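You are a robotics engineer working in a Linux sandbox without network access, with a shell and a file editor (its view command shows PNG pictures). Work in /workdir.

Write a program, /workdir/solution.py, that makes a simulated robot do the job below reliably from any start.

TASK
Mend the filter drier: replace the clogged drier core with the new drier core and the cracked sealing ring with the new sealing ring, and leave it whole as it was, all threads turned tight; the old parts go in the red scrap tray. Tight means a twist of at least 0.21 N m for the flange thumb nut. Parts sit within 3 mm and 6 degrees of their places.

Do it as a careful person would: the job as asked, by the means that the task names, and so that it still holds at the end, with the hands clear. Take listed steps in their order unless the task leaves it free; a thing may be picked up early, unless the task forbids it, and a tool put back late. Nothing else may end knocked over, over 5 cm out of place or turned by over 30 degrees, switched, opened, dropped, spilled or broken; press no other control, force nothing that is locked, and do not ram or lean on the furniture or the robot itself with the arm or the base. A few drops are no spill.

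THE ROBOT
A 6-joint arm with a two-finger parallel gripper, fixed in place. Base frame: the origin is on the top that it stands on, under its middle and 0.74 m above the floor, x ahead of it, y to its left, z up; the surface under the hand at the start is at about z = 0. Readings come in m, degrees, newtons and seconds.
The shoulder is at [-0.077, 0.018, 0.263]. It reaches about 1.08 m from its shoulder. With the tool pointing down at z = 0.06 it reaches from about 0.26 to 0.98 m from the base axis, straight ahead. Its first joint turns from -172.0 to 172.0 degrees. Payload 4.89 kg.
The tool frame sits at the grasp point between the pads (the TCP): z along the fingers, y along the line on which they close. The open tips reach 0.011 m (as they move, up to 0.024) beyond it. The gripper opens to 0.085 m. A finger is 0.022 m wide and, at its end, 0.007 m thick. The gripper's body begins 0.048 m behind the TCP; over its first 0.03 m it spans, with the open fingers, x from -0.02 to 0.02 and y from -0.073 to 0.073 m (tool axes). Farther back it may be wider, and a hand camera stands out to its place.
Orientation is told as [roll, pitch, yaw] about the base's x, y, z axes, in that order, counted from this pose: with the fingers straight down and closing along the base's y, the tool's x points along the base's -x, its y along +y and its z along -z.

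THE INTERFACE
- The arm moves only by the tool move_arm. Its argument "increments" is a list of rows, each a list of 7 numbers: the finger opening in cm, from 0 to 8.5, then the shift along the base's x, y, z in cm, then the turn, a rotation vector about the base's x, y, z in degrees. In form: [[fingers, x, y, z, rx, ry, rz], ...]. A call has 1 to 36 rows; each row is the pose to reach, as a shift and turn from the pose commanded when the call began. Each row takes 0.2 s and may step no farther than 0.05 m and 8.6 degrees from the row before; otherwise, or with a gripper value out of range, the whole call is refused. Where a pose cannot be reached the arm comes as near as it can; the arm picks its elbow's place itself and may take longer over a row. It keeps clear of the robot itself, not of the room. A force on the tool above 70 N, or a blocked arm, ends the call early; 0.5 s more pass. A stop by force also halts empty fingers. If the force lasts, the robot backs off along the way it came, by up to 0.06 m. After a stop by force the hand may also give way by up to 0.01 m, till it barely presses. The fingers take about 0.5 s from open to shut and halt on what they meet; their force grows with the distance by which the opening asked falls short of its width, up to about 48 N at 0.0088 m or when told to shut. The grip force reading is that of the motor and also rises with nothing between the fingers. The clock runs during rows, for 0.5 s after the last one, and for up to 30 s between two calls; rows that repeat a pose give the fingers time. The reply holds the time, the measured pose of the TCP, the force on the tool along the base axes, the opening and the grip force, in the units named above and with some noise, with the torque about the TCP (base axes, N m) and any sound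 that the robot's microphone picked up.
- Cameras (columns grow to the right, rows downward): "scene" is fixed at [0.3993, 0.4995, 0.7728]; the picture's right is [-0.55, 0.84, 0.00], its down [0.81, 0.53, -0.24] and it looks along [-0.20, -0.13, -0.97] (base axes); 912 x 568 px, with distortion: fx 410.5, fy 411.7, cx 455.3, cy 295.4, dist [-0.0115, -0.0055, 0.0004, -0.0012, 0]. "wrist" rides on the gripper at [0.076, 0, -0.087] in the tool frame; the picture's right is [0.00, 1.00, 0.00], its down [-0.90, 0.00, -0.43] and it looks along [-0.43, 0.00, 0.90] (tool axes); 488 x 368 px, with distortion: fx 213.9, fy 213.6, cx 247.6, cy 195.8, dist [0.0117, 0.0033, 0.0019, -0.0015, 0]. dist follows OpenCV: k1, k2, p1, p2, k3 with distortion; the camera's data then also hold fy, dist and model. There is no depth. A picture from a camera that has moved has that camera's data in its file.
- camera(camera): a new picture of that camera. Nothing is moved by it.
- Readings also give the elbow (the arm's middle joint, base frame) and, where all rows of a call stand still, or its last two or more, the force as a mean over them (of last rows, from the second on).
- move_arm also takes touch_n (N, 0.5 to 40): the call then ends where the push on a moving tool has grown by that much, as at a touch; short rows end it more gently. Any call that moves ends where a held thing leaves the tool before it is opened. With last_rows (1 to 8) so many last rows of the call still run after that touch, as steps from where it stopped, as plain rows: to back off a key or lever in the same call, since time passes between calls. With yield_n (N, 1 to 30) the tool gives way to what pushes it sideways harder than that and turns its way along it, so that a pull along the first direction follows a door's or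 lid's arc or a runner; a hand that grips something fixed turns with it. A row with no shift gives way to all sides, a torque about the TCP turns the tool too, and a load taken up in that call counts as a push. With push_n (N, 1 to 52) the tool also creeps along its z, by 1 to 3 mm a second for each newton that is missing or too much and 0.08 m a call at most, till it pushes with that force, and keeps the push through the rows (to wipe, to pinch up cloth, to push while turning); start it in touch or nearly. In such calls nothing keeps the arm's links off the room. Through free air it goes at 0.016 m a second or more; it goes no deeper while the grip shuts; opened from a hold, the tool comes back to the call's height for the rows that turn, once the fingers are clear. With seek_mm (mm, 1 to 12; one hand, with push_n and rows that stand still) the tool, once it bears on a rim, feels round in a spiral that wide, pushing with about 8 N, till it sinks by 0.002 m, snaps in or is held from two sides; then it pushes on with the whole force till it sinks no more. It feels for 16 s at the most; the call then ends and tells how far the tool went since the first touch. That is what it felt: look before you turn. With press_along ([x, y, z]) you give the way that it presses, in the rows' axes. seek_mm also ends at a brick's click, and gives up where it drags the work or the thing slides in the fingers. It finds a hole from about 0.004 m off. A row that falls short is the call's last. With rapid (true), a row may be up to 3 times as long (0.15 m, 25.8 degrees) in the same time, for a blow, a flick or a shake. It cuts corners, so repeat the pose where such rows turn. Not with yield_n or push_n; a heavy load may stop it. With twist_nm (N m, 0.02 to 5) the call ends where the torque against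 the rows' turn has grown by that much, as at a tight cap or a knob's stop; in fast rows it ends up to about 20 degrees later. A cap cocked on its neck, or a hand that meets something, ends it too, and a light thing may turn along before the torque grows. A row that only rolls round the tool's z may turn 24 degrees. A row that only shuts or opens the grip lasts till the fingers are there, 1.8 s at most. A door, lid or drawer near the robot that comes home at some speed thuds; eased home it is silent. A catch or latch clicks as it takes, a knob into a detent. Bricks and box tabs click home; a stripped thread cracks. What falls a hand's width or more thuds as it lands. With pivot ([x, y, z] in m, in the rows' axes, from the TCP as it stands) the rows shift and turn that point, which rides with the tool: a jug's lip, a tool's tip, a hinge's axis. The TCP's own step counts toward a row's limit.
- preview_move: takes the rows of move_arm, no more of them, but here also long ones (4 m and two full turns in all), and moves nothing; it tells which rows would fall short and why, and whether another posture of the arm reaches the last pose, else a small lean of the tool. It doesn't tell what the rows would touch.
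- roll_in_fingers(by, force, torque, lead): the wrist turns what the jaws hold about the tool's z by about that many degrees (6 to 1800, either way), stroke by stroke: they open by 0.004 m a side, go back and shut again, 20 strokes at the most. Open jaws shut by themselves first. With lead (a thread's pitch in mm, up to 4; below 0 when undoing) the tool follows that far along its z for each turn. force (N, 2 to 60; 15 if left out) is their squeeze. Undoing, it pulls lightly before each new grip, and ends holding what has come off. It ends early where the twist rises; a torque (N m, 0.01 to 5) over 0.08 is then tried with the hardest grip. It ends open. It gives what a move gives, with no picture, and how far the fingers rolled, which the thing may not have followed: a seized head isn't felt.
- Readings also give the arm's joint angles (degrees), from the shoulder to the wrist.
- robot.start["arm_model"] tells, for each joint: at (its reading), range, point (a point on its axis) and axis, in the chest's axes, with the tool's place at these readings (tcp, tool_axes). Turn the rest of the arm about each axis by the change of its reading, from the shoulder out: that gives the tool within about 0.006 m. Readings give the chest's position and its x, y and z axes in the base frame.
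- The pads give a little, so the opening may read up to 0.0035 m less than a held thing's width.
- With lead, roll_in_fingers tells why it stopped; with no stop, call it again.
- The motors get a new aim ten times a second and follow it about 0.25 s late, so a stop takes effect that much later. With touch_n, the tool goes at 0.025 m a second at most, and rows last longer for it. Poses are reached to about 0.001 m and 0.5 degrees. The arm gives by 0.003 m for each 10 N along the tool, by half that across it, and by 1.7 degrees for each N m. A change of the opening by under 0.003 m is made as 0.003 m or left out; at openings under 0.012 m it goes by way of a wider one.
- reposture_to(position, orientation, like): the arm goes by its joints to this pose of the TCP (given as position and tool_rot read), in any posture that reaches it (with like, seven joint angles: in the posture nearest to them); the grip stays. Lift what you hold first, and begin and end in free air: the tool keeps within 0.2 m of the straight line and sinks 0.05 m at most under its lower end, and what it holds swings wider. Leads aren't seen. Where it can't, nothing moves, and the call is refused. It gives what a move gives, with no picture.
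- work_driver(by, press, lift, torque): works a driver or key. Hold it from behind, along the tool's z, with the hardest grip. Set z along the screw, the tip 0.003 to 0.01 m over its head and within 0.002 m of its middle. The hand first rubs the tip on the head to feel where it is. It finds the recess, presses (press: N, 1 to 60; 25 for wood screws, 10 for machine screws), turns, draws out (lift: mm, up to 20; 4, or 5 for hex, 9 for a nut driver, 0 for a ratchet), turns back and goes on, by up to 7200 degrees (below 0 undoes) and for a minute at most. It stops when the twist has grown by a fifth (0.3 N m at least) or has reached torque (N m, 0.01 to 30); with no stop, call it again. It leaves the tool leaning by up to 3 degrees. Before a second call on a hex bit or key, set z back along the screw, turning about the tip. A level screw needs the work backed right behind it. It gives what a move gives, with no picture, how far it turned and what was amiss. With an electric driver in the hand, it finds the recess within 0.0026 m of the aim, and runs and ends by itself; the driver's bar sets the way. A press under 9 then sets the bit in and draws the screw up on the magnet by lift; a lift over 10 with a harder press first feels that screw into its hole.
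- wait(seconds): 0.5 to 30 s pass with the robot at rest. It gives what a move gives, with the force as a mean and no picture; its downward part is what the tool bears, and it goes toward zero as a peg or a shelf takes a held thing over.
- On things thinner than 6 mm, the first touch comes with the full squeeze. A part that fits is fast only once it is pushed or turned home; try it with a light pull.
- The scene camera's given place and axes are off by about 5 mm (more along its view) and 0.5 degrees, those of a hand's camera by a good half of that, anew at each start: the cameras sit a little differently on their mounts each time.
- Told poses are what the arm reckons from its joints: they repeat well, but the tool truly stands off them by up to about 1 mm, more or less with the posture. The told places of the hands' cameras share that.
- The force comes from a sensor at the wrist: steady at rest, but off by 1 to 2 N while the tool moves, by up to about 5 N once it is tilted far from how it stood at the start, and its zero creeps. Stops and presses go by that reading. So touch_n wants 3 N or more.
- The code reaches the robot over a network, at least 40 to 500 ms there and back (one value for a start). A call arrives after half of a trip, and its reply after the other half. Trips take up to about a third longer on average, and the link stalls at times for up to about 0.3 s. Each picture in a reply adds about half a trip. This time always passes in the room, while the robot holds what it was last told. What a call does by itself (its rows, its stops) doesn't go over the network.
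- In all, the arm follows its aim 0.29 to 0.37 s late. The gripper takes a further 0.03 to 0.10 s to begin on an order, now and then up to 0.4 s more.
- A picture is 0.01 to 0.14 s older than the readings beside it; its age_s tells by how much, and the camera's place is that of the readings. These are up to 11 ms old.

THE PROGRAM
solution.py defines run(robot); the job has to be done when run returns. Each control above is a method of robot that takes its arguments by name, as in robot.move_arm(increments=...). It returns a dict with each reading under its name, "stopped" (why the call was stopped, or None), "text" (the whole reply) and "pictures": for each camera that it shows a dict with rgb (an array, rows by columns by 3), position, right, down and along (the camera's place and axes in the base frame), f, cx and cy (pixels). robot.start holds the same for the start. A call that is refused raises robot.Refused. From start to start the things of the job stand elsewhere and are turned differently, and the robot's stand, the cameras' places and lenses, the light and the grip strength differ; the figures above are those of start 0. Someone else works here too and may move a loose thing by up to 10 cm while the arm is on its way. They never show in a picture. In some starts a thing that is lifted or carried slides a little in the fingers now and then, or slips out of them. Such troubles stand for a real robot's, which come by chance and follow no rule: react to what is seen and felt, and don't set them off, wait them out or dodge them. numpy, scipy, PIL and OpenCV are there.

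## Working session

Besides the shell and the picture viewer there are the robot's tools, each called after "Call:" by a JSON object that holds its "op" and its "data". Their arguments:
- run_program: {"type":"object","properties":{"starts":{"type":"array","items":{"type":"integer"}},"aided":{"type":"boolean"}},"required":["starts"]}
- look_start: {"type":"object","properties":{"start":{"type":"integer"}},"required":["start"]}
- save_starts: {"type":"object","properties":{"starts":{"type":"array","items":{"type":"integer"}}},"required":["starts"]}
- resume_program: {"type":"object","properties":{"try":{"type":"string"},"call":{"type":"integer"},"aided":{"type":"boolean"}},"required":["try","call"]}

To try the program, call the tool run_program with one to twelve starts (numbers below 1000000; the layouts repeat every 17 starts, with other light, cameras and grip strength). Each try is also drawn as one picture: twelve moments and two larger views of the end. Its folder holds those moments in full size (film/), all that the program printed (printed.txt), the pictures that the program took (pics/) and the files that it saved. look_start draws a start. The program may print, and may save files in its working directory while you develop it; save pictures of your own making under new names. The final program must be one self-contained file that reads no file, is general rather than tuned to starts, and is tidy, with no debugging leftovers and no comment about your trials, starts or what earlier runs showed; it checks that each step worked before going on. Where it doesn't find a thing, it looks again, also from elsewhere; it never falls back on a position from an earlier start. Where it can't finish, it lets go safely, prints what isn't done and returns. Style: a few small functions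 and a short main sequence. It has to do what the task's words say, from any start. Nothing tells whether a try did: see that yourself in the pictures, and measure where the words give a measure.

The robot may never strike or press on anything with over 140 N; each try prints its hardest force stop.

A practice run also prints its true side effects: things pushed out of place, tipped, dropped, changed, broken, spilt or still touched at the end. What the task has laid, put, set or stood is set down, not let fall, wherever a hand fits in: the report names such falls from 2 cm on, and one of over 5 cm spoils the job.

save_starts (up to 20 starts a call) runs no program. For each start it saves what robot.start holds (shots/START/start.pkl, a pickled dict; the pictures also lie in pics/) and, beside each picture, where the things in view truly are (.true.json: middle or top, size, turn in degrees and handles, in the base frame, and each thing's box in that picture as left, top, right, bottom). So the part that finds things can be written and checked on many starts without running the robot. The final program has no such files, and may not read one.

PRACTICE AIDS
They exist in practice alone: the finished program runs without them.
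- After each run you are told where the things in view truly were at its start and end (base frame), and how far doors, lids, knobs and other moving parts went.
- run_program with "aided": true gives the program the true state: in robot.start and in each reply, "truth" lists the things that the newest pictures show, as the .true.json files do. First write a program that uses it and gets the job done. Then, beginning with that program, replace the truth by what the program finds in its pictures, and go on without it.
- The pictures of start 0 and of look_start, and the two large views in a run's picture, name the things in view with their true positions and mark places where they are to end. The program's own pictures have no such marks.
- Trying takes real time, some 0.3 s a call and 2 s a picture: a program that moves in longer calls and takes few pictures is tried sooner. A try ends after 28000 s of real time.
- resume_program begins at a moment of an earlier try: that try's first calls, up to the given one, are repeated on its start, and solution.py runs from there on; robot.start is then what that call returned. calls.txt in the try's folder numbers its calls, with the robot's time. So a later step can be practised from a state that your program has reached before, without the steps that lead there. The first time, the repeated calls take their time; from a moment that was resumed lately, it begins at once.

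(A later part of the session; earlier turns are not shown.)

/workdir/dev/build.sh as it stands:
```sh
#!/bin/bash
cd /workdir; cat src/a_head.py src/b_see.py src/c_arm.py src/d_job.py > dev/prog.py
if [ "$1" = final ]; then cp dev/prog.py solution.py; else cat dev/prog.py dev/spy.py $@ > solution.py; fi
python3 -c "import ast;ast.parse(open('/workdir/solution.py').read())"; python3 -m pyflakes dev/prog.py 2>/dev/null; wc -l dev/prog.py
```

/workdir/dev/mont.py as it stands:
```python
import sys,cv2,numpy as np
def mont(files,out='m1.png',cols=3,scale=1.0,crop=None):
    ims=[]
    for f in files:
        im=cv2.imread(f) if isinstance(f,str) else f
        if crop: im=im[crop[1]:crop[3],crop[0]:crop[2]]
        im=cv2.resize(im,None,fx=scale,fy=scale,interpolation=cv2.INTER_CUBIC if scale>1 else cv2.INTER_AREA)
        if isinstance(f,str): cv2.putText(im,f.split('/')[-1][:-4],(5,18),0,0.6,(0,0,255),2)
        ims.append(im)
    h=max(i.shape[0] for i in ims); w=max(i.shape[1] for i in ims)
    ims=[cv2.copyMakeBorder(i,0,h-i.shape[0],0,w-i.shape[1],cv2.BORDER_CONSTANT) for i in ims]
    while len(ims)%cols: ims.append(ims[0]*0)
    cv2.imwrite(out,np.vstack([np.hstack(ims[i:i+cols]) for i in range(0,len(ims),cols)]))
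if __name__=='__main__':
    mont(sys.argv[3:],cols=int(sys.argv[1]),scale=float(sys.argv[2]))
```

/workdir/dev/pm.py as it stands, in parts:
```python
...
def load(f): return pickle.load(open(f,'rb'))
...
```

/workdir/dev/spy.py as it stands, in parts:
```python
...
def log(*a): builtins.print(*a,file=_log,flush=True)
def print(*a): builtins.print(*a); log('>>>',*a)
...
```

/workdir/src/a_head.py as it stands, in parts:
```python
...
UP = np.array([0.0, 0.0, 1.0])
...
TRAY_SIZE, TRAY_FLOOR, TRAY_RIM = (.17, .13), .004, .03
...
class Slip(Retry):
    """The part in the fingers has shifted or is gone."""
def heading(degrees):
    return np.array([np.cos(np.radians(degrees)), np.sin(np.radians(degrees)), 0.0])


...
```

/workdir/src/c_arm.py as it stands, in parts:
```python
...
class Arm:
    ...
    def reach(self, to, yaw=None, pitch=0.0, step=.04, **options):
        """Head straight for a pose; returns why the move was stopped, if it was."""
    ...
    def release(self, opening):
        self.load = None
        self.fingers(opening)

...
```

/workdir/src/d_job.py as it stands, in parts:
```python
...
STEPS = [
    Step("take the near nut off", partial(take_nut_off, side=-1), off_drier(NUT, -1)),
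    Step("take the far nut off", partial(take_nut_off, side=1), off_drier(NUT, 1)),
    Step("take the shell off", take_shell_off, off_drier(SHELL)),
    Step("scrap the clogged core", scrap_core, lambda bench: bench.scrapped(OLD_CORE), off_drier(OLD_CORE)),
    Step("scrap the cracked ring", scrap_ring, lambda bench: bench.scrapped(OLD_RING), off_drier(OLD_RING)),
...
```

Call:
{"op": "run_program", "data": {"starts": [1003,1004,1007], "aided": true}}

```text
start 1003: the program ran to its end; ended at 1033 s after 295 calls; force stops 0; side effects: none; picture: runs/044_start1003/film.png
truly, at the start (base frame, m): new drier core middle [0.262, 0.361, 0.038], turned 111.0 degrees; new sealing ring middle [0.019, 0.611, 0.004], turned 176.0 degrees; drier shell middle [0.169, 0.59, 0.103], turned 90.0 degrees; flange thumb nut middle [0.169, 0.534, 0.058], turned 90.0 degrees; flange thumb nut middle [0.169, 0.646, 0.058], turned 90.0 degrees; scrap top [0.169, 0.85, 0.004], turned 90.0 degrees; drier leaflet middle [-0.194, 0.59, 0.243], turned 90.0 degrees
truly, at the end (base frame, m): drier shell middle [0.169, 0.59, 0.103], turned 90.0 degrees; flange thumb nut middle [0.169, 0.534, 0.058], turned -78.0 degrees; flange thumb nut middle [0.169, 0.646, 0.058], turned -62.0 degrees; clogged drier core middle [0.17, 0.89, 0.042], turned 90.0 degrees; cracked sealing ring middle [0.166, 0.811, 0.008], turned 90.0 degrees; scrap top [0.17, 0.85, 0.004], turned 90.0 degrees; drier leaflet middle [-0.194, 0.59, 0.243], turned 90.0 degrees; red scrap tray middle [0.17, 0.85, 0.015], turned 90.0 degrees
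Trying again: the new ring has moved.
Done: the drier is mended and the old parts are in the tray.

start 1004: the program ran to its end; ended at 1015 s after 287 calls; force stops 0; side effects: none; picture: runs/044_start1004/film.png
truly, at the start (base frame, m): new drier core middle [0.113, 0.394, 0.038], turned 25.0 degrees; new sealing ring middle [0.175, 0.665, 0.004], turned 100.0 degrees; drier shell middle [0.22, 0.54, 0.103], turned 90.0 degrees; flange thumb nut middle [0.22, 0.484, 0.058], turned 90.0 degrees; flange thumb nut middle [0.22, 0.596, 0.058], turned 90.0 degrees; scrap top [0.22, 0.8, 0.004], turned 90.0 degrees
truly, at the end (base frame, m): drier shell middle [0.221, 0.54, 0.103], turned 90.0 degrees; flange thumb nut middle [0.22, 0.484, 0.058], turned -76.0 degrees; flange thumb nut middle [0.22, 0.596, 0.058], turned -68.0 degrees; clogged drier core middle [0.222, 0.836, 0.042], turned 90.0 degrees; cracked sealing ring middle [0.218, 0.762, 0.008], turned 90.0 degrees; scrap top [0.22, 0.8, 0.004], turned 90.0 degrees; drier leaflet middle [-0.144, 0.54, 0.243], turned 90.0 degrees; red scrap tray middle [0.22, 0.8, 0.015], turned 90.0 degrees
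Done: the drier is mended and the old parts are in the tray.

start 1007: the program ran to its end; ended at 1197 s after 366 calls; force stops 0; side effects: none; picture: runs/044_start1007/film.png
truly, at the start (base frame, m): new drier core middle [0.558, -0.041, 0.038], turned 5.0 degrees; new sealing ring middle [0.541, -0.275, 0.004], turned 27.0 degrees; drier shell middle [0.615, -0.219, 0.103], turned -45.0 degrees; flange thumb nut middle [0.576, -0.18, 0.058], turned -45.0 degrees; flange thumb nut middle [0.655, -0.259, 0.058], turned -45.0 degrees; cracked sealing ring middle [0.615, -0.219, 0.04], turned -45.0 degrees; scrap top [0.799, -0.403, 0.004], turned -45.0 degrees
truly, at the end (base frame, m): new sealing ring middle [0.615, -0.219, 0.04], turned 24.0 degrees; drier shell middle [0.615, -0.22, 0.103], turned -45.0 degrees; flange thumb nut middle [0.576, -0.18, 0.058], turned 147.0 degrees; flange thumb nut middle [0.655, -0.259, 0.058], turned 74.0 degrees; clogged drier core middle [0.826, -0.43, 0.042], turned -45.0 degrees; cracked sealing ring middle [0.773, -0.377, 0.008], turned -45.0 degrees; scrap top [0.799, -0.403, 0.004], turned -45.0 degrees; drier leaflet middle [0.872, 0.038, 0.243], turned -45.0 degrees; red scrap tray middle [0.799, -0.403, 0.015], turned -45.0 degrees
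Trying again: the new ring is not where it was.
Trying again: the shell does not go onto its studs.
Done: the drier is mended and the old parts are in the tray.
```

```bash
cd /workdir && cat dev/lg.sh; dev/lg.sh 044 1007 "does not go onto" 16 14 260
```

```text
#!/bin/bash
# lg.sh run start pattern before after width
grep -E "$3" -B${4:-0} -A${5:-0} runs/$1*_start$2/log.txt | sed -e "s/stopped in row \([0-9]*\): the \([a-z]* [a-z]*\)[^']*/STOP \1 \2/; s/, /,/g; s/\.0\([],]\)/\1/g; s/'//g" | cut -c1-${6:-190}
235 fit_shell/take/pick_up/fingers t720 [502.5,-106.8,329.4] -135 F [0,-1,1] Tz 0.01 w70.0 f0  
236 fit_shell/take/pick_up/look_closer/travel/move t724 [618.5,-522.2,200.1] -45 F [0,0,1] Tz 0.01 w70.0 f0  
237 SHOT fit_shell/take/pick_up/look_closer
238 fit_shell/take/pick_up/look_closer/travel/move t725 [619.6,-535,200.3] -45 F [0,-1,1] Tz 0.0 w70.0 f0  
239 SHOT fit_shell/take/pick_up/look_closer
240 fit_shell/take/pick_up/travel/move t727 [565.1,-482.7,200.9] -45 F [0,-1,1] Tz 0.0 w70.0 f0  
241 fit_shell/take/pick_up/travel/move t730 [565.4,-481.6,157] -45 F [0,0,2] Tz 0.02 w70.0 f0  
242 SHOT fit_shell/take/pick_up
243 fit_shell/take/pick_up/grip/feel t734 [565.1,-481.6,81.3] -45 F [0,-1,1] Tz 0.01 w70.0 f0 [(shell,[0,1,-22],0)] 
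244 fit_shell/take/pick_up/grip/fingers t736 [565.1,-481.5,81.5] -45 F [-1,-1,1] Tz -0.01 w51.2 f38 [(shell,[1,0,-22],0)] 
245 fit_shell/travel/rise/move t738 [565.5,-480.8,228.8] -45 F [0,0,-4] Tz -0.02 w51.2 f38 [(shell,[1,0,-29],0)] 
246 fit_shell/travel/move t740 [614.9,-220.5,228.9] -45 F [1,-1,-4] Tz -0.01 w51.2 f38 [(shell,[0,0,-29],0)] 
247 fit_shell/travel/move t742 [615.7,-220.2,210.1] -45 F [0,0,-4] Tz 0.01 w51.2 f38 [(shell,[0,0,-29],0)] 
248 fit_shell/feel t746 [615.7,-220.1,151.1] -45 F [0,0,-3] Tz 0.01 w51.2 f37 [(shell,[0,0,-29],0)] 
249 fit_shell/insert/feel t748 [615.3,-219.9,131.9] -45 F [0,0,-1] Tz 0.01 w51.2 f37 [(core,[-2,0,-48],0),(shell,[0,1,-29],0)] [STOP 9 force on]
250 fit_shell/insert t766 [613.8,-217.7,131.5] -45 F [0,-1,2] Tz -0.35 w51.2 f38 [(core,[1,-1,-48],0),(shell,[2,0,-29],0)] [the tool went since the first touch: [-0.0022,0.0023,-0.0004]]
>>> Trying again: the shell does not go onto its studs.
251 let_go/park/travel/rise/move t768 [612.4,-215.5,227.4] -44 F [0,0,-4] Tz -0.02 w51.2 f38 [(shell,[2,0,-28],1)] 
252 let_go/park/travel/move t770 [487.9,-347.8,228.8] -45 F [0,-1,-4] Tz -0.01 w51.2 f38 [(shell,[2,1,-29],2)] 
253 let_go/park/travel/move t776 [488.1,-346.9,98.9] -45 F [0,0,-3] Tz 0.01 w51.2 f38 [(shell,[2,1,-29],1)] 
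254 let_go/park/set_down/feel t778 [487.9,-346.6,88.6] -45 F [0,-1,-4] Tz -0.01 w51.2 f38 [(shell,[3,0,-29],1)] [STOP 6 force on]
255 let_go/park/set_down/release/fingers t779 [487.9,-346.8,88.8] -45 F [0,0,0] Tz -0.01 w70.5 f0 [(shell,[3,0,-30],0)] 
256 let_go/park/set_down/move t780 [488.2,-347,168] -45 F [0,-1,1] Tz -0.02 w70.5 f0  
257 let_go/release/fingers t782 [488.3,-346.9,167.6] -45 F [0,-1,0] Tz -0.02 w70.5 f0  
258 let_go/rise/move t783 [488.4,-346.6,199.9] -45 F [0,-1,0] Tz -0.03 w70.5 f0  
259 let_go/fingers t784 [488.4,-346.7,199.8] -45 F [0,-1,0] Tz -0.03 w60.5 f0  
260 survey/survey/travel/move t788 [636,-198.7,330.5] -135 F [0,0,1] Tz -0.02 w60.5 f0  
261 SHOT survey/survey
   seen [(thumb nut,[481,-170,0],),(thumb nut,[650,-355,0],),(shell,[500,-340,0],)] tray [ 798. -403.    0.] 135 missing []
262 fit_shell/take/pick_up/fingers t791 [636,-198.6,330.5] -135 F [0,-1,1] Tz -0.02 w70.5 f0  
263 fit_shell/take/pick_up/look_closer/travel/move t794 [553.4,-394.5,199.9] -45 F [1,0,1] Tz 0.0 w70.5 f0  
```

```bash
cd /workdir && cat > dev/p6.py <<'E'
STEPS[:]=STEPS[:5]
DR={'rng':None,'done':Counter()}
_set_down=set_down
def set_down(arm,floor=0.0):
    if floor==TRAY_FLOOR and DR['done'][arm.load.name]<2:
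        if DR['rng'] is None: DR['rng']=np.random.default_rng(int(abs(arm.mount[0])*1e7))
        r=DR['rng']; part=arm.load; DR['done'][part.name]+=1
        core='core' in part.name
        off=(r.uniform(-.07,.015) if core else r.uniform(-.035,.025))*heading(arm.yaw)+r.uniform(-.04,.04)*heading(arm.yaw+90)
        pitch=r.uniform(-35,35) if core else r.uniform(-15,15)
        arm.reach(arm.position+off+(0 if core else .03)*UP,arm.yaw+r.uniform(-60,60),pitch)
        log('!!! dropping',part.name,np.round(off*1000),pitch)
        arm.release(part.opening); arm.reach(arm.position+.06*UP)
        raise Slip('TEST drop '+part.name)
    return _set_down(arm,floor)
E
dev/build.sh dev/p6.py
```

```text
1133 dev/prog.py
```

Call:
{"op": "run_program", "data": {"starts": [500,501,502,503,504,505,506,507], "aided": true}}

```text
start 500: the program ran to its end; ended at 1870 s after 833 calls; force stops 0; side effects: none; picture: runs/045_start500/film.png
truly, at the start (base frame, m): new drier core middle [0.535, 0.032, 0.038], turned 52.0 degrees; new sealing ring middle [0.345, -0.185, 0.004], turned -106.0 degrees; drier shell middle [0.615, -0.219, 0.103], turned -45.0 degrees; flange thumb nut middle [0.576, -0.18, 0.058], turned -45.0 degrees; flange thumb nut middle [0.655, -0.259, 0.058], turned -45.0 degrees; cracked sealing ring middle [0.615, -0.219, 0.04], turned -45.0 degrees; scrap top [0.799, -0.403, 0.004], turned -45.0 degrees
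truly, at the end (base frame, m): new drier core middle [0.535, 0.032, 0.038], turned 52.0 degrees; new sealing ring middle [0.345, -0.185, 0.004], turned -106.0 degrees; drier shell middle [0.488, -0.346, 0.059], turned -45.0 degrees; flange thumb nut middle [0.566, -0.084, 0.008], turned 120.0 degrees; flange thumb nut middle [0.664, -0.355, 0.008], turned -26.0 degrees; clogged drier core middle [0.801, -0.429, 0.023], turned -102.0 degrees; cracked sealing ring middle [0.829, -0.464, 0.04], turned -92.0 degrees; scrap top [0.801, -0.407, 0.004], turned -44.0 degrees; red scrap tray middle [0.801, -0.407, 0.015], turned -44.0 degrees
Trying again: the thumb nut slipped.
Trying again: TEST drop clogged core.
Trying again: TEST drop clogged core.
Trying again: the clogged core is not to be seen.
Trying again: the clogged core is not to be seen.
Trying again: the clogged core is not to be seen.
Trying again: the clogged core is not to be seen.
Trying again: the clogged core is not to be seen.
Trying again: the clogged core is not to be seen.
Trying again: the clogged core is not to be seen.
Trying again: the clogged core is not to be seen.
Trying again: the clogged core is not to be seen.
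Trying again: the clogged core is not to be seen.
Trying again: the clogged core is not to be seen.
Trying again: the clogged core is not to be seen.
Trying again: the clogged core is not to be seen.
Trying again: the clogged core is not to be seen.
Trying again: TEST drop cracked ring.
Trying again: the cracked ring is not where it was.
Trying again: the cracked ring is not where it was.
Trying again: the cracked ring is not where it was.
Trying again: the cracked ring is not where it was.
Trying again: the cracked ring is not where it was.
Trying again: the cracked ring is not where it was.
Trying again: the cracked ring is not where it was.
Trying again: the cracked ring is not where it was.
Trying again: the cracked ring is not where it was.
Trying again: the cracked ring is not where it was.
Trying again: the cracked ring is not where it was.
Trying again: the cracked ring is not where it was.
Trying again: the cracked ring is not where it was.
Trying again: the cracked ring is not where it was.
Trying again: the cracked ring is not where it was.
Not done: scrap the clogged core, scrap the cracked ring.

start 501: the program ran to its end; ended at 1142 s after 441 calls; force stops 0; side effects: fd core old was dropped, not set down; picture: runs/045_start501/film.png
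truly, at the start (base frame, m): new drier core middle [0.299, 0.362, 0.038], turned 174.0 degrees; new sealing ring middle [0.071, 0.396, 0.004], turned -91.0 degrees; drier shell middle [0.22, 0.54, 0.103], turned 90.0 degrees; flange thumb nut middle [0.22, 0.484, 0.058], turned 90.0 degrees; flange thumb nut middle [0.22, 0.596, 0.058], turned 90.0 degrees; scrap top [0.22, 0.8, 0.004], turned 90.0 degrees; drier leaflet middle [-0.14, 0.542, 0.243], turned 92.0 degrees
truly, at the end (base frame, m): new drier core middle [0.299, 0.362, 0.038], turned 174.0 degrees; new sealing ring middle [0.071, 0.396, 0.004], turned -91.0 degrees; drier shell middle [0.401, 0.54, 0.059], turned 91.0 degrees; flange thumb nut middle [0.141, 0.43, 0.008], turned -73.0 degrees; flange thumb nut middle [0.15, 0.66, 0.008], turned -55.0 degrees; clogged drier core middle [0.2, 0.766, 0.023], turned 151.0 degrees; cracked sealing ring middle [0.222, 0.842, 0.008], turned 125.0 degrees; scrap top [0.221, 0.802, 0.004], turned 91.0 degrees; red scrap tray middle [0.221, 0.802, 0.015], turned 91.0 degrees
Trying again: TEST drop clogged core.
Trying again: TEST drop clogged core.
Trying again: the clogged core is not to be seen.
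Trying again: the clogged core is not to be seen.
Trying again: the clogged core is not to be seen.
Trying again: the clogged core is not to be seen.
Trying again: the clogged core is not to be seen.
Trying again: the clogged core is not to be seen.
Trying again: the clogged core is not to be seen.
Trying again: the clogged core is not to be seen.
Trying again: the clogged core is not to be seen.
Trying again: the clogged core is not to be seen.
Trying again: the clogged core is not to be seen.
Trying again: the clogged core is not to be seen.
Trying again: the clogged core is not to be seen.
Trying again: the clogged core is not to be seen.
Trying again: TEST drop cracked ring.
Trying again: TEST drop cracked ring.
Not done: scrap the clogged core.

start 502: the program ran to its end; ended at 1147 s after 486 calls; force stops 0; side effects: none; picture: runs/045_start502/film.png
truly, at the start (base frame, m): new drier core middle [0.3, -0.419, 0.038], turned 22.0 degrees; new sealing ring middle [0.306, -0.302, 0.004], turned -102.0 degrees; drier shell middle [0.28, -0.59, 0.103], turned -90.0 degrees; flange thumb nut middle [0.28, -0.534, 0.058], turned -90.0 degrees; flange thumb nut middle [0.28, -0.646, 0.058], turned -90.0 degrees; scrap top [0.28, -0.85, 0.004], turned -90.0 degrees; drier leaflet middle [0.644, -0.59, 0.243], turned -90.0 degrees
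truly, at the end (base frame, m): new drier core middle [0.3, -0.419, 0.038], turned 22.0 degrees; new sealing ring middle [0.306, -0.302, 0.004], turned -102.0 degrees; drier shell middle [0.121, -0.6, 0.059], turned -90.0 degrees; flange thumb nut middle [0.22, -0.46, 0.008], turned 159.0 degrees; flange thumb nut middle [0.21, -0.71, 0.008], turned -60.0 degrees; clogged drier core middle [0.279, -0.881, 0.042], turned -1.0 degrees; cracked sealing ring middle [0.299, -0.771, 0.029], turned -156.0 degrees; scrap top [0.28, -0.846, 0.004], turned -90.0 degrees; red scrap tray middle [0.28, -0.846, 0.015], turned -90.0 degrees
Trying again: TEST drop clogged core.
Trying again: the hand did not get to [ 0.306 -0.908  0.077].
Trying again: the clogged core had to be stood up.
Trying again: TEST drop clogged core.
Trying again: TEST drop cracked ring.
Trying again: TEST drop cracked ring.
Trying again: the cracked ring is not to be seen.
Trying again: the cracked ring is not to be seen.
Trying again: the cracked ring is not to be seen.
Trying again: the cracked ring is not to be seen.
Trying again: the cracked ring is not to be seen.
Trying again: the cracked ring is not to be seen.
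Trying again: the cracked ring is not to be seen.
Trying again: the cracked ring is not to be seen.
Trying again: the cracked ring is not to be seen.
Trying again: the cracked ring is not to be seen.
Trying again: the cracked ring is not to be seen.
Trying again: the cracked ring is not to be seen.
Trying again: the cracked ring is not to be seen.
Trying again: the cracked ring is not to be seen.
Not done: scrap the cracked ring.

start 503: the program ran to its end; ended at 929 s after 365 calls; force stops 0; side effects: none; picture: runs/045_start503/film.png
truly, at the start (base frame, m): new drier core middle [0.46, -0.487, 0.038], turned 164.0 degrees; new sealing ring middle [0.414, -0.334, 0.004], turned -111.0 degrees; drier shell middle [0.28, -0.59, 0.103], turned -90.0 degrees; flange thumb nut middle [0.28, -0.534, 0.058], turned -90.0 degrees; flange thumb nut middle [0.28, -0.646, 0.058], turned -90.0 degrees; scrap top [0.28, -0.85, 0.004], turned -90.0 degrees; drier leaflet middle [0.644, -0.59, 0.243], turned -90.0 degrees
truly, at the end (base frame, m): new drier core middle [0.46, -0.487, 0.038], turned 164.0 degrees; new sealing ring middle [0.414, -0.334, 0.004], turned -111.0 degrees; drier shell middle [0.12, -0.58, 0.059], turned -90.0 degrees; flange thumb nut middle [0.22, -0.46, 0.008], turned 120.0 degrees; flange thumb nut middle [0.221, -0.72, 0.008], turned -48.0 degrees; clogged drier core middle [0.283, -0.894, 0.042], turned -5.0 degrees; cracked sealing ring middle [0.259, -0.825, 0.008], turned -40.0 degrees; scrap top [0.272, -0.86, 0.004], turned -70.0 degrees; drier leaflet middle [0.644, -0.59, 0.243], turned -90.0 degrees; red scrap tray middle [0.272, -0.86, 0.015], turned -70.0 degrees
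Trying again: TEST drop clogged core.
Trying again: the clogged core slipped.
Trying again: the clogged core had to be stood up.
Trying again: TEST drop clogged core.
Trying again: the lying clogged core was not gripped.
Trying again: the hand did not get to [ 0.285 -0.897  0.129].
Trying again: TEST drop cracked ring.
Trying again: TEST drop cracked ring.
Done: the drier is mended and the old parts are in the tray.

start 504: the program ran to its end; ended at 1258 s after 504 calls; force stops 0; side effects: none; picture: runs/045_start504/film.png
truly, at the start (base frame, m): new drier core middle [0.449, 0.035, 0.038], turned -163.0 degrees; new sealing ring middle [0.517, -0.395, 0.004], turned 1.0 degrees; drier shell middle [0.615, -0.219, 0.103], turned -45.0 degrees; flange thumb nut middle [0.576, -0.18, 0.058], turned -45.0 degrees; flange thumb nut middle [0.655, -0.259, 0.058], turned -45.0 degrees; scrap top [0.799, -0.403, 0.004], turned -45.0 degrees
truly, at the end (base frame, m): new drier core middle [0.449, 0.035, 0.038], turned -163.0 degrees; new sealing ring middle [0.517, -0.395, 0.004], turned 1.0 degrees; drier shell middle [0.382, -0.298, 0.059], turned -45.0 degrees; flange thumb nut middle [0.48, -0.17, 0.008], turned 164.0 degrees; flange thumb nut middle [0.652, -0.353, 0.008], turned -28.0 degrees; clogged drier core middle [0.834, -0.428, 0.042], turned 26.0 degrees; cracked sealing ring middle [0.775, -0.338, 0.024], turned -111.0 degrees; scrap top [0.805, -0.405, 0.004], turned -45.0 degrees; red scrap tray middle [0.805, -0.405, 0.015], turned -45.0 degrees
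Trying again: TEST drop clogged core.
Trying again: the clogged core had to be stood up.
Trying again: TEST drop clogged core.
Trying again: the clogged core had to be stood up.
Trying again: TEST drop cracked ring.
Trying again: the cracked ring has moved.
Trying again: the cracked ring has moved.
Trying again: the cracked ring has moved.
Trying again: TEST drop cracked ring.
Trying again: the cracked ring is not to be seen.
Trying again: the cracked ring is not to be seen.
Trying again: the cracked ring is not to be seen.
Trying again: the cracked ring is not to be seen.
Trying again: the cracked ring is not to be seen.
Trying again: the cracked ring is not to be seen.
Trying again: the cracked ring is not to be seen.
Trying again: the cracked ring is not to be seen.
Trying again: the cracked ring is not to be seen.
Trying again: the cracked ring is not to be seen.
Trying again: the cracked ring is not to be seen.
Not done: scrap the cracked ring.

start 505: the program ran to its end; ended at 1138 s after 476 calls; force stops 0; side effects: none; picture: runs/045_start505/film.png
truly, at the start (base frame, m): new drier core middle [0.012, 0.477, 0.038], turned -160.0 degrees; new sealing ring middle [0.291, 0.524, 0.004], turned 2.0 degrees; drier shell middle [0.17, 0.54, 0.103], turned 90.0 degrees; flange thumb nut middle [0.17, 0.484, 0.058], turned 90.0 degrees; flange thumb nut middle [0.17, 0.596, 0.058], turned 90.0 degrees; scrap top [0.17, 0.8, 0.004], turned 90.0 degrees
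truly, at the end (base frame, m): new drier core middle [0.012, 0.477, 0.038], turned -160.0 degrees; new sealing ring middle [0.291, 0.524, 0.004], turned 2.0 degrees; drier shell middle [0.379, 0.669, 0.059], turned 90.0 degrees; flange thumb nut middle [0.23, 0.41, 0.008], turned -60.0 degrees; flange thumb nut middle [0.229, 0.671, 0.008], turned 29.0 degrees; clogged drier core middle [0.17, 0.835, 0.042], turned -62.0 degrees; cracked sealing ring middle [0.18, 0.723, 0.03], turned 125.0 degrees; scrap top [0.173, 0.8, 0.004], turned 90.0 degrees; red scrap tray middle [0.173, 0.8, 0.015], turned 90.0 degrees
Trying again: TEST drop clogged core.
Trying again: TEST drop clogged core.
Trying again: the clogged core had to be stood up.
Trying again: TEST drop cracked ring.
Trying again: the cracked ring has moved.
Trying again: TEST drop cracked ring.
Trying again: the cracked ring is not to be seen.
Trying again: the cracked ring is not to be seen.
Trying again: the cracked ring is not to be seen.
Trying again: the cracked ring is not to be seen.
Trying again: the cracked ring is not to be seen.
Trying again: the cracked ring is not to be seen.
Trying again: the cracked ring is not to be seen.
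Trying again: the cracked ring is not to be seen.
Trying again: the cracked ring is not to be seen.
Trying again: the cracked ring is not to be seen.
Trying again: the cracked ring is not to be seen.
Trying again: the cracked ring is not to be seen.
Trying again: the cracked ring is not to be seen.
Not done: scrap the cracked ring.

start 506: the program ran to its end; ended at 1277 s after 468 calls; force stops 0; side effects: fd scrap was pushed out of place; picture: runs/045_start506/film.png
truly, at the start (base frame, m): new drier core middle [0.271, -0.395, 0.038], turned -151.0 degrees; new sealing ring middle [0.111, -0.59, 0.004], turned 174.0 degrees; drier shell middle [0.28, -0.59, 0.103], turned -90.0 degrees; flange thumb nut middle [0.28, -0.534, 0.058], turned -90.0 degrees; flange thumb nut middle [0.28, -0.646, 0.058], turned -90.0 degrees; scrap top [0.28, -0.85, 0.004], turned -90.0 degrees; drier leaflet middle [0.644, -0.59, 0.243], turned -90.0 degrees
truly, at the end (base frame, m): new drier core middle [0.271, -0.395, 0.038], turned -151.0 degrees; new sealing ring middle [0.112, -0.585, 0.004], turned 168.0 degrees; drier shell middle [0.119, -0.431, 0.059], turned -90.0 degrees; flange thumb nut middle [0.34, -0.46, 0.008], turned 10.0 degrees; flange thumb nut middle [0.349, -0.71, 0.008], turned -61.0 degrees; clogged drier core middle [0.1, -0.754, 0.042], turned 154.0 degrees; cracked sealing ring middle [0.105, -0.684, 0.008], turned -60.0 degrees; scrap top [0.103, -0.719, 0.004], turned -95.0 degrees; drier leaflet middle [0.644, -0.59, 0.243], turned -90.0 degrees; red scrap tray middle [0.103, -0.719, 0.015], turned -95.0 degrees
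Trying again: TEST drop clogged core.
Trying again: the clogged core was not gripped.
Trying again: the lying clogged core was not gripped.
Trying again: the clogged core had to be stood up.
Trying again: the clogged core slipped.
Trying again: the clogged core had to be stood up.
Trying again: TEST drop clogged core.
Trying again: the clogged core had to be stood up.
Trying again: the cracked ring slipped.
Trying again: TEST drop cracked ring.
Trying again: the cracked ring has moved.
Done: the drier is mended and the old parts are in the tray.

start 507: the program ran to its end; ended at 1402 s after 651 calls; force stops 0; side effects: none; picture: runs/045_start507/film.png
truly, at the start (base frame, m): new drier core middle [0.266, 0.396, 0.038], turned 37.0 degrees; new sealing ring middle [0.169, 0.33, 0.004], turned -84.0 degrees; drier shell middle [0.17, 0.49, 0.103], turned 90.0 degrees; flange thumb nut middle [0.17, 0.434, 0.058], turned 90.0 degrees; flange thumb nut middle [0.17, 0.546, 0.058], turned 90.0 degrees; scrap top [0.17, 0.75, 0.004], turned 90.0 degrees; drier leaflet middle [-0.181, 0.488, 0.243], turned 90.0 degrees
truly, at the end (base frame, m): new drier core middle [0.266, 0.396, 0.038], turned 37.0 degrees; new sealing ring middle [0.169, 0.33, 0.004], turned -84.0 degrees; drier shell middle [0.349, 0.53, 0.059], turned 90.0 degrees; flange thumb nut middle [0.06, 0.43, 0.008], turned -110.0 degrees; flange thumb nut middle [0.1, 0.61, 0.008], turned -65.0 degrees; clogged drier core middle [0.171, 0.787, 0.042], turned 26.0 degrees; cracked sealing ring middle [0.187, 0.69, 0.022], turned -68.0 degrees; scrap top [0.171, 0.75, 0.004], turned 90.0 degrees; red scrap tray middle [0.171, 0.75, 0.015], turned 90.0 degrees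; drier leaflet middle [-0.181, 0.488, 0.243], turned 90.0 degrees
Trying again: TEST drop clogged core.
Trying again: the clogged core had to be stood up.
Trying again: TEST drop clogged core.
Trying again: the clogged core had to be stood up.
Trying again: TEST drop cracked ring.
Trying again: the cracked ring is not where it was.
Trying again: the cracked ring is not where it was.
Trying again: the cracked ring is not where it was.
Trying again: the cracked ring is not where it was.
Trying again: the cracked ring is not where it was.
Trying again: TEST drop cracked ring.
Trying again: the cracked ring is not where it was.
Trying again: the cracked ring is not where it was.
Trying again: the cracked ring is not where it was.
Trying again: the cracked ring is not where it was.
Trying again: the cracked ring is not where it was.
Trying again: the cracked ring is not where it was.
Trying again: the cracked ring is not where it was.
Trying again: the cracked ring is not where it was.
Trying again: the cracked ring is not where it was.
Not done: scrap the cracked ring.
```

```bash
cd /workdir && grep -E ">>>|!!!|seen|grip/fingers" runs/045_start506/log.txt | sed -e "s/, /,/g; s/'//g" | sed -E 's/seen \[.*(\((clogged core|cracked ring)[^)]*\)).*\] tray/seen \1 tray/; s/seen \[\(thumb.*\] tray/seen tray/' | cut -c1-220 | tail -48; cat dev/pm.py
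```

```text
!!! dropping clogged core [27. 66.  0.] -26.20480428100058
>>> Trying again: TEST drop clogged core.
   seen (clogged core,[343,-832,4],) tray [ 279. -852.    0.] 90 missing []
>>> Trying again: the clogged core was not gripped.
   seen (clogged core,[311,-832,4],LIES) tray [ 280. -853.    0.] 90 missing []
163 scrap_core/take/pick_up/stand_up/grip/fingers t596 [313.6,-802.9,54.1] -90 F [0,0,13] Tz -0.01 w33.3 f36 [(core,[16,1,-31],90)] 
>>> Trying again: the lying clogged core was not gripped.
   seen (clogged core,[321,-808,4],LIES) tray [ 273. -856.    0.] 90 missing []
191 scrap_core/take/pick_up/stand_up/grip/fingers t665 [321.5,-800.4,35.2] -90 F [0,1,3] Tz 0.02 w40.0 f36 [(core,[19,-2,-12],90)] 
203 scrap_core/take/pick_up/stand_up/quarter_turn/grip/fingers t702 [373.8,-401.4,37.8] -66 F [2,3,2] Tz 0.18 w40.0 f36 [(core,[-11,2,-36],90)] 
>>> Trying again: the clogged core had to be stood up.
   seen (clogged core,[359,-366,4],LIES) tray [ 391. -328.    0.] 110 missing []
236 scrap_core/take/pick_up/stand_up/grip/fingers t778 [359.8,-367.9,35.3] -70 F [0,1,3] Tz 0.11 w40.0 f36 [(core,[5,2,-12],90)] 
249 scrap_core/take/pick_up/stand_up/quarter_turn/grip/fingers t813 [148.4,-624.1,34.4] -94 F [0,1,10] Tz 0.03 w40.0 f35 [(core,[-8,-1,-16],89)] 
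>>> Trying again: the clogged core slipped.
   seen (clogged core,[135,-696,4],LIES) tray [ 107. -716.    0.] 85 missing []
282 scrap_core/take/pick_up/stand_up/grip/fingers t882 [137.2,-696.9,35.3] 180 F [0,1,1] Tz 0.01 w74.7 f36 [(core,[-2,0,-12],90)] 
294 scrap_core/take/pick_up/stand_up/quarter_turn/grip/fingers t911 [374.0,-402.1,29.0] -66 F [2,3,4] Tz 0.21 w36.6 f36 [(core,[-3,1,-19],90)] 
>>> Trying again: the clogged core had to be stood up.
   seen (clogged core,[367,-386,0],) tray [ 102. -719.    0.] 85 missing []
315 scrap_core/take/pick_up/grip/fingers t952 [367.3,-388.4,55.6] -90 F [-1,1,1] Tz -0.01 w40.0 f36 [(core,[-1,0,-18],180)] 
!!! dropping clogged core [-2. 57. -0.] 34.84045537355762
>>> Trying again: TEST drop clogged core.
   seen (clogged core,[81,-734,4],LIES) tray [ 107. -719.    0.] 85 missing []
347 scrap_core/take/pick_up/stand_up/grip/fingers t1022 [83.7,-725.1,34.3] 160 F [0,1,1] Tz 0.02 w75.5 f36 [(core,[1,0,-11],90),(tray,[-16,-12,-19],0)] 
360 scrap_core/take/pick_up/stand_up/quarter_turn/grip/fingers t1056 [374.5,-401.3,28.7] -66 F [1,3,2] Tz 0.25 w36.6 f36 [(core,[-2,0,-17],90)] 
>>> Trying again: the clogged core had to be stood up.
   seen (clogged core,[367,-386,0],) tray [ 102. -720.    0.] 85 missing []
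382 scrap_core/take/pick_up/grip/fingers t1098 [368.4,-389.0,55.7] -90 F [-1,1,1] Tz 0.0 w40.0 f36 [(core,[-2,1,-18],0)] 
390 scrap_core/scrap/seen_at/move t1115 [99.7,-755.1,146.1] -95 F [0,0,0] Tz -0.01 w59.9 f0  
391 scrap_core/scrap/seen_at/fingers t1117 [99.7,-755.1,146.1] -95 F [-1,1,0] Tz -0.02 w65.1 f0  
392 SHOT scrap_core/scrap/seen_at
   seen tray [ 107. -717.    0.] 85 missing []
400 scrap_ring/grip_on_drier/grip/fingers t1139 [279.4,-589.8,57.7] -90 F [-1,1,1] Tz 0.01 w55.1 f36 [(ring,[0,1,-18],0)] 
>>> Trying again: the cracked ring slipped.
   seen (cracked ring,[123,-672,4],) tray [ 106. -720.    0.] 85 missing []
420 scrap_ring/pick_up/grip/fingers t1181 [103.3,-670.7,32.0] -90 F [-1,1,2] Tz -0.02 w9.6 f14 [(ring,[1,23,-24],0)] 
!!! dropping cracked ring [  8. -14.   0.] -10.384195707287297
>>> Trying again: TEST drop cracked ring.
   seen (cracked ring,[105,-707,4],) tray [ 107. -718.    0.] 85 missing []
>>> Trying again: the cracked ring has moved.
   seen (cracked ring,[110,-705,4],) tray [ 102. -719.    0.] 85 missing []
453 scrap_ring/pick_up/grip/fingers t1247 [91.7,-691.7,31.9] -130 F [0,1,1] Tz -0.01 w10.0 f12 [(ring,[1,23,-24],0),(tray,[14,26,-17],0)] 
461 scrap_ring/scrap/seen_at/move t1264 [105.0,-683.8,78.2] -95 F [0,0,0] Tz -0.01 w20.4 f0  
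462 scrap_ring/scrap/seen_at/fingers t1266 [104.9,-683.8,78.3] -95 F [-1,0,0] Tz -0.01 w65.1 f0  
463 SHOT scrap_ring/scrap/seen_at
   seen tray [ 107. -718.    0.] 85 missing []
>>> Done: the drier is mended and the old parts are in the tray.
import sys,pickle,cv2,glob,os
sys.path.insert(0,os.path.dirname(__file__))
from mont import mont
def load(f): return pickle.load(open(f,'rb'))
def pm(files,cols=6,scale=.65,out='m1.png'):
    ims=[]
    for f in files:
        im=load(f)['pic']['rgb'][:,:,::-1].copy()
        if im.shape[1]>500: im=cv2.resize(im,(488,304),interpolation=cv2.INTER_AREA)
        cv2.putText(im,f.split('/')[-2][:3]+' '+f.split('/')[-1][:-4],(5,20),0,.7,(0,0,255),2); ims.append(im)
    mont(ims,out,cols,scale)
if __name__=='__main__': pm(sys.argv[3:],int(sys.argv[1]),float(sys.argv[2]))
```

```bash
cd /workdir && for d in runs/0*; do if [ -f $d/log.txt ]; then python3 - $d <<'E'
import sys,re
L=open(sys.argv[1]+'/log.txt').read().split('\n')
for i,l in enumerate(L):
    if l.startswith('>>>') and 'slipped' in l and not any('!!!' in x for x in L[max(0,i-3):i]):
        j=i-1
        while j>0 and 'grip' not in L[j].split(' t')[0]: j-=1
        print(sys.argv[1][5:],l[18:])
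        for x in L[j:i]: print('      ',re.sub(r"F \[.*Tz \S+",'',x).replace(', ',',').replace("'",'')[:175])
E
fi; done | tail -120; cat runs/036*/printed.txt runs/043*/printed.txt | grep -v Done | sort | uniq -c
```

```text
       81 take_nut_off/feel t394 [654.9,-258.3,98.4] 118  w30.0 f41 [(nut,[0,0,-19],0)] 
       82 take_nut_off/move t395 [686.2,-289.6,98.8] 118  w30.0 f41 [(nut,[0,0,-19],0)] 
       83 take_nut_off/park/travel/rise/move t396 [686.1,-289.9,119.6] 118  w30.0 f41 [(nut,[0,0,-19],1)] 
       84 take_nut_off/park/travel/move t398 [650.8,-353.7,119.9] 108  w30.0 f41 [(nut,[0,0,-19],0)] 
       85 take_nut_off/park/travel/move t401 [650.8,-352.5,45.7] 108  w30.0 f40 [(nut,[0,0,-20],1)] 
       86 take_nut_off/park/set_down/feel t404 [650.7,-352.7,27.2] 108  w30.0 f41 [(nut,[0,0,-19],0)] [stopped in row 9: the force on the tool changed by as much as was asked; the co
       87 take_nut_off/park/set_down/release/fingers t405 [650.7,-352.7,27.1] 108  w40.0 f0 [(nut,[0,0,-19],0)] 
       88 take_nut_off/park/set_down/move t406 [650.8,-352.5,66.3] 108  w40.0 f0 [(nut,[-1,0,-58],0)] 
       89 survey/survey/travel/rise/move t408 [650.5,-352.7,200.4] 108  w40.0 f0  
       90 survey/survey/travel/move t410 [594.7,-240.1,329.8] 45  w40.0 f0  
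       91 SHOT survey/survey
          seen [(thumb nut,[651,-354,0],),(thumb nut,[480,-170,0],),(new core,[558,-42,0],),(new ring,[541,-277,0],)] tray [ 802. -404.    0.] 135 missing []
       === step take the shell off call 91
       92 take_shell_off/take/grip_on_drier/fingers t414 [594.7,-240.1,329.5] 45  w69.9 f0  
       93 take_shell_off/take/grip_on_drier/travel/move t418 [615.3,-218.2,199.6] -45  w69.9 f0  
       94 take_shell_off/take/grip_on_drier/travel/move t419 [614.8,-219.8,187.1] -45  w69.9 f0  
       95 take_shell_off/take/grip_on_drier/settle/move t420 [615.6,-218.4,187.6] -45  w69.9 f0  
       96 take_shell_off/take/grip_on_drier/grip/feel t424 [615.6,-218.8,124.7] -45  w69.9 f0 [(shell,[0,-1,-22],0)] 
       97 take_shell_off/take/grip_on_drier/grip/fingers t426 [615.6,-218.9,125.0] -45  w51.1 f41 [(shell,[0,0,-22],0)] 
       98 take_shell_off/draw_off/feel t428 [615.7,-218.4,150.0] -45  w51.1 f41 [(shell,[-1,0,-22],1)] 
       99 take_shell_off/move t429 [615.9,-218.9,214.9] -45  w0.0 f32  [stopped in row 4: the held thing left the tool; the commanded pose is now the measured one]
045_start500 the thumb nut slipped.
       1 SHOT find_drier/find_drier
       2 find_drier/find_drier/swing/venture t7 [211.9,-382.4,567.4] 0  w85.1 f0  
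       3 SHOT find_drier/find_drier
       4 find_drier/find_drier/measure_drier/swing/venture t13 [303.0,-332.5,567.5] 0  w85.1 f0  
       5 find_drier/find_drier/measure_drier/swing/venture t18 [378.7,-259.9,567.0] 0  w85.1 f0  
       6 find_drier/find_drier/measure_drier/swing/venture t23 [434.5,-171.9,567.8] 0  w85.1 f0  
       7 find_drier/find_drier/measure_drier/venture t33 [624.3,-173.3,419.8] 52  w85.1 f0  
       8 SHOT find_drier/find_drier/measure_drier
       9 find_drier/find_drier/measure_drier/move t36 [642.2,-192.0,199.9] 46  w85.1 f0  
       10 SHOT find_drier/find_drier/measure_drier
       11 find_drier/find_drier/measure_drier/move t37 [586.1,-249.4,200.7] 45  w85.1 f0  
       12 SHOT find_drier/find_drier/measure_drier
       13 find_drier/find_drier/measure_drier/move t41 [586.1,-249.4,200.2] -45  w85.1 f0  
       14 find_drier/find_drier/measure_drier/move t44 [585.6,-249.1,199.9] -135  w85.1 f0  
       15 SHOT find_drier/find_drier/measure_drier
       16 find_drier/find_drier/measure_drier/move t46 [642.4,-191.0,199.7] -134  w85.1 f0  
       17 SHOT find_drier/find_drier/measure_drier
          drier [ 0.61507479 -0.219144    0.        ] -45.01933059290489 [-0.00055181  0.00040846  0.00354529 -0.00253007  0.00061896 -0.00184857]
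       18 survey/survey/travel/move t48 [635.8,-198.7,330.4] -135  w85.1 f0  
       19 SHOT survey/survey
          seen [(new core,[536,33,0],),(new ring,[353,-183,0],)] tray [ 801. -405.    0.] 135 missing []
       === step take the near nut off call 19
       20 take_nut_off/fingers t52 [636.0,-198.8,330.1] -135  w36.0 f0  
       21 take_nut_off/travel/move t54 [575.7,-179.0,200.6] -68  w36.0 f0  
       22 take_nut_off/travel/move t58 [575.4,-179.4,119.7] -68  w36.0 f0  
       23 take_nut_off/settle/move t59 [576.0,-179.6,99.5] -68  w36.0 f0 [(nut,[0,0,-41],0)] 
       24 take_nut_off/feel t61 [575.7,-179.8,81.8] -68  w36.0 f0 [(nut,[0,0,-24],0)] 
       25 take_nut_off/strokes t71 [575.9,-179.7,81.8] -68  w35.6 f0 [(nut,[0,0,-23],0)] 
       26 take_nut_off/strokes t81 [575.8,-179.8,81.6] -68  w35.6 f0 [(nut,[0,0,-23],0)] 
       27 take_nut_off/strokes t90 [575.5,-179.9,81.5] -68  w37.0 f0 [(nut,[0,1,-21],0)] 
       28 take_nut_off/strokes t100 [575.3,-179.3,81.9] -68  w36.3 f0 [(nut,[1,1,-21],0)] 
       29 take_nut_off/strokes t110 [575.6,-179.5,81.8] -68  w36.3 f0 [(nut,[1,0,-21],0)] 
       30 take_nut_off/strokes t120 [575.7,-179.5,81.6] -68  w36.3 f0 [(nut,[1,0,-20],0)] 
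       31 take_nut_off/settle/move t121 [575.4,-179.2,83.7] -68  w36.3 f0 [(nut,[1,0,-22],0)] 
       32 take_nut_off/strokes t131 [575.6,-179.4,83.9] -68  w36.0 f0 [(nut,[1,0,-21],0)] 
       33 take_nut_off/strokes t141 [575.6,-179.3,83.7] -68  w36.0 f0 [(nut,[1,0,-21],0)] 
       34 take_nut_off/strokes t151 [575.4,-179.3,83.2] -68  w36.0 f0 [(nut,[1,0,-19],0)] 
       35 take_nut_off/strokes t160 [575.5,-179.3,83.6] -68  w36.0 f0 [(nut,[1,0,-19],0)] 
       36 take_nut_off/strokes t170 [575.5,-179.4,83.9] -68  w36.0 f0 [(nut,[1,0,-19],0)] 
       37 take_nut_off/strokes t180 [575.5,-179.3,83.6] -68  w37.0 f0 [(nut,[0,-1,-18],0)] 
       38 take_nut_off/strokes t190 [575.4,-179.5,82.8] -68  w37.0 f0 [(nut,[0,-1,-17],0)] 
       39 take_nut_off/settle/move t191 [575.7,-179.8,86.0] -68  w37.0 f0 [(nut,[0,-1,-20],0)] 
       40 take_nut_off/grip/fingers t192 [575.5,-179.7,85.8] -68  w27.7 f48 [(nut,[-1,0,-20],0)] 
       41 take_nut_off/move t194 [575.6,-179.7,85.8] -45  w27.7 f48 [(nut,[0,-1,-20],0)] 
       42 take_nut_off/feel t196 [575.6,-179.8,98.2] -45  w27.7 f48 [(nut,[0,-1,-20],0)] 
       43 take_nut_off/move t197 [544.0,-147.9,98.5] -45  w27.7 f48 [(nut,[0,0,-21],0)] 
       44 take_nut_off/park/travel/rise/move t198 [544.0,-148.0,120.6] -45  w27.7 f48 [(nut,[-1,-1,-21],0)] 
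       45 take_nut_off/park/travel/move t200 [565.8,-85.5,119.9] -105  w27.7 f48 [(nut,[-1,0,-20],0)] 
       46 take_nut_off/park/travel/move t204 [565.6,-84.4,45.6] -105  w27.7 f48 [(nut,[0,0,-20],0)] 
       47 take_nut_off/park/set_down/set_down/feel t207 [565.7,-84.5,28.1] -105  w27.7 f47 [(nut,[-1,0,-20],0)] [stopped in row 8: the force on the tool changed by as much as was ask
       48 take_nut_off/park/set_down/set_down/release/fingers t208 [565.7,-84.5,28.1] -105  w39.9 f0 [(nut,[-1,0,-20],0)] 
       49 take_nut_off/park/set_down/set_down/move t209 [565.3,-84.5,66.1] -105  w39.9 f0 [(nut,[-1,0,-58],0)] 
       50 survey/survey/travel/rise/move t211 [565.3,-84.6,200.2] -105  w39.9 f0  
       51 survey/survey/travel/move t212 [636.5,-198.1,329.1] -135  w39.9 f0  
       52 SHOT survey/survey
          seen [(thumb nut,[566,-83,0],),(new core,[535,33,0],),(new ring,[352,-183,0],)] tray [ 802. -406.    0.] 135 missing []
       === step take the far nut off call 52
       53 take_nut_off/fingers t216 [636.5,-197.9,329.5] -135  w36.0 f0  
       54 take_nut_off/travel/move t220 [645.9,-227.9,265.2] -18  w36.0 f0  
       55 take_nut_off/travel/move t224 [654.7,-258.9,200.0] 98  w36.0 f0  
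       56 take_nut_off/travel/move t228 [654.7,-258.8,119.9] 98  w36.0 f0  
       57 take_nut_off/settle/move t229 [654.6,-258.8,99.4] 98  w36.0 f0 [(nut,[0,0,-41],0)] 
       58 take_nut_off/feel t230 [654.8,-259.0,81.5] 98  w36.0 f0 [(nut,[0,0,-23],0)] 
       59 take_nut_off/strokes t240 [654.8,-258.8,81.3] 98  w36.0 f0 [(nut,[0,0,-22],0)] 
       60 take_nut_off/strokes t250 [654.9,-258.8,81.1] 98  w36.0 f0 [(nut,[0,0,-22],0)] 
       61 take_nut_off/strokes t260 [654.9,-258.8,81.6] 98  w36.0 f0 [(nut,[0,0,-22],0)] 
       62 take_nut_off/strokes t270 [654.2,-259.5,81.2] 98  w36.0 f0 [(nut,[0,-1,-20],0)] 
       63 take_nut_off/settle/move t271 [654.7,-258.4,82.1] 98  w36.0 f0 [(nut,[0,0,-21],0)] 
       64 take_nut_off/strokes t281 [654.9,-258.6,81.9] 98  w36.0 f0 [(nut,[0,0,-21],0)] 
       65 take_nut_off/strokes t290 [654.8,-258.6,82.5] 98  w36.0 f0 [(nut,[0,0,-21],0)] 
       66 take_nut_off/strokes t300 [654.7,-258.4,82.1] 98  w36.0 f0 [(nut,[-1,0,-19],0)] 
       67 take_nut_off/strokes t310 [654.9,-258.6,82.0] 98  w36.0 f0 [(nut,[0,0,-19],0)] 
       68 take_nut_off/settle/move t311 [655.1,-258.7,84.4] 98  w36.0 f0 [(nut,[0,0,-21],0)] 
       69 take_nut_off/strokes t321 [654.8,-258.5,84.4] 98  w36.0 f0 [(nut,[-1,0,-20],0)] 
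       70 take_nut_off/strokes t330 [654.8,-258.5,84.7] 98  w36.0 f0 [(nut,[-1,0,-21],0)] 
       71 take_nut_off/strokes t341 [654.7,-258.5,84.9] 98  w36.0 f0 [(nut,[-1,0,-20],0)] 
       72 take_nut_off/strokes t351 [654.8,-258.5,84.5] 98  w36.0 f0 [(nut,[-1,0,-18],0)] 
       73 take_nut_off/strokes t360 [655.1,-258.6,84.3] 98  w36.0 f0 [(nut,[-1,0,-18],0)] 
       74 take_nut_off/strokes t370 [654.8,-258.5,84.2] 98  w36.0 f0 [(nut,[-1,0,-18],0)] 
       75 take_nut_off/strokes t380 [655.0,-258.7,84.5] 98  w37.0 f0 [(nut,[0,0,-18],0)] 
       76 take_nut_off/grip/fingers t381 [654.9,-258.6,84.6] 98  w28.1 f48 [(nut,[-1,0,-19],0)] 
       77 take_nut_off/move t383 [654.7,-258.4,84.6] 118  w28.1 f47 [(nut,[-1,0,-19],0)] 
       78 take_nut_off/feel t385 [654.6,-258.2,97.5] 117  w0.0 f38 [(nut,[-1,0,-31],0)] [stopped in row 8: the force on the tool changed by as much as was asked; the commanded pos]
045_start503 the clogged core slipped.
       163 scrap_core/take/pick_up/stand_up/quarter_turn/grip/fingers t566 [353.6,-401.3,28.4] -69  w36.8 f39 [(core,[-3,0,-19],90)] 
       164 scrap_core/take/pick_up/stand_up/quarter_turn/move t567 [353.5,-401.5,61.7] -69  w12.0 f4 [(core,[21,-2,-42],90)] [stopped in row 1: the held thing left the tool; the comm
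045_start506 the clogged core slipped.
       249 scrap_core/take/pick_up/stand_up/quarter_turn/grip/fingers t813 [148.4,-624.1,34.4] -94  w40.0 f35 [(core,[-8,-1,-16],89)] 
       250 scrap_core/take/pick_up/stand_up/quarter_turn/move t814 [148.8,-620.2,57.9] -93  w40.0 f35 [(core,[-8,-1,-16],89)] 
       251 scrap_core/take/pick_up/stand_up/quarter_turn/move t815 [148.7,-619.3,59.3] -93  w40.0 f36 [(core,[-7,-1,-16],94)] [stopped in row 1: the held thing left the tool; the com
045_start506 the cracked ring slipped.
       400 scrap_ring/grip_on_drier/grip/fingers t1139 [279.4,-589.8,57.7] -90  w55.1 f36 [(ring,[0,1,-18],0)] 
       401 scrap_ring/move t1142 [279.4,-590.0,104.7] -90  w29.2 f19 [(ring,[0,1,-24],0)] 
       402 scrap_ring/scrap/travel/rise/move t1144 [279.2,-589.5,119.7] -90  w29.2 f19 [(ring,[0,0,-24],0)] 
       403 scrap_ring/scrap/travel/move t1146 [109.2,-682.7,119.9] -95  w29.2 f19 [(ring,[0,0,-24],1)] 
       404 scrap_ring/scrap/travel/move t1148 [110.6,-682.5,88.2] -95  w29.2 f19 [(ring,[0,0,-23],0)] 
       405 SHOT scrap_ring/scrap
       406 scrap_ring/scrap/set_down t1150 [138.5,-654.3,118.7] -105  w23.3 f0  [stopped in row 2: the held thing left the tool; the commanded pose is now the measured one]
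      1 Not done (the hand did not get to [0.094 0.627 0.42 ]): take the near nut off, take the far nut off, take the shell off, scrap the clogged core, scrap the cracked ring, fit the new ring, fit the new core, fit the shell, tighten the far nut, tighten the near nut.
      1 Not done (the hand did not get to [0.134 0.558 0.42 ]): take the near nut off, take the far nut off, take the shell off, scrap the clogged core, scrap the cracked ring, fit the new ring, fit the new core, fit the shell, tighten the far nut, tighten the near nut.
      1 Trying again: the cracked ring slipped.
      1 Trying again: the lying shell slipped.
      1 Trying again: the new core had to be stood up.
      1 Trying again: the new core slipped.
      1 Trying again: the new ring has moved.
      1 Trying again: the new ring is not in its seat.
      1 Trying again: the new ring slipped.
      3 Trying again: the shell had to be stood up.
      2 Trying again: the shell has moved.
      7 Trying again: the shell slipped.
      4 Trying again: the thumb nut had to be stood up.
      2 Trying again: the thumb nut has moved.
      6 Trying again: the thumb nut slipped.
```

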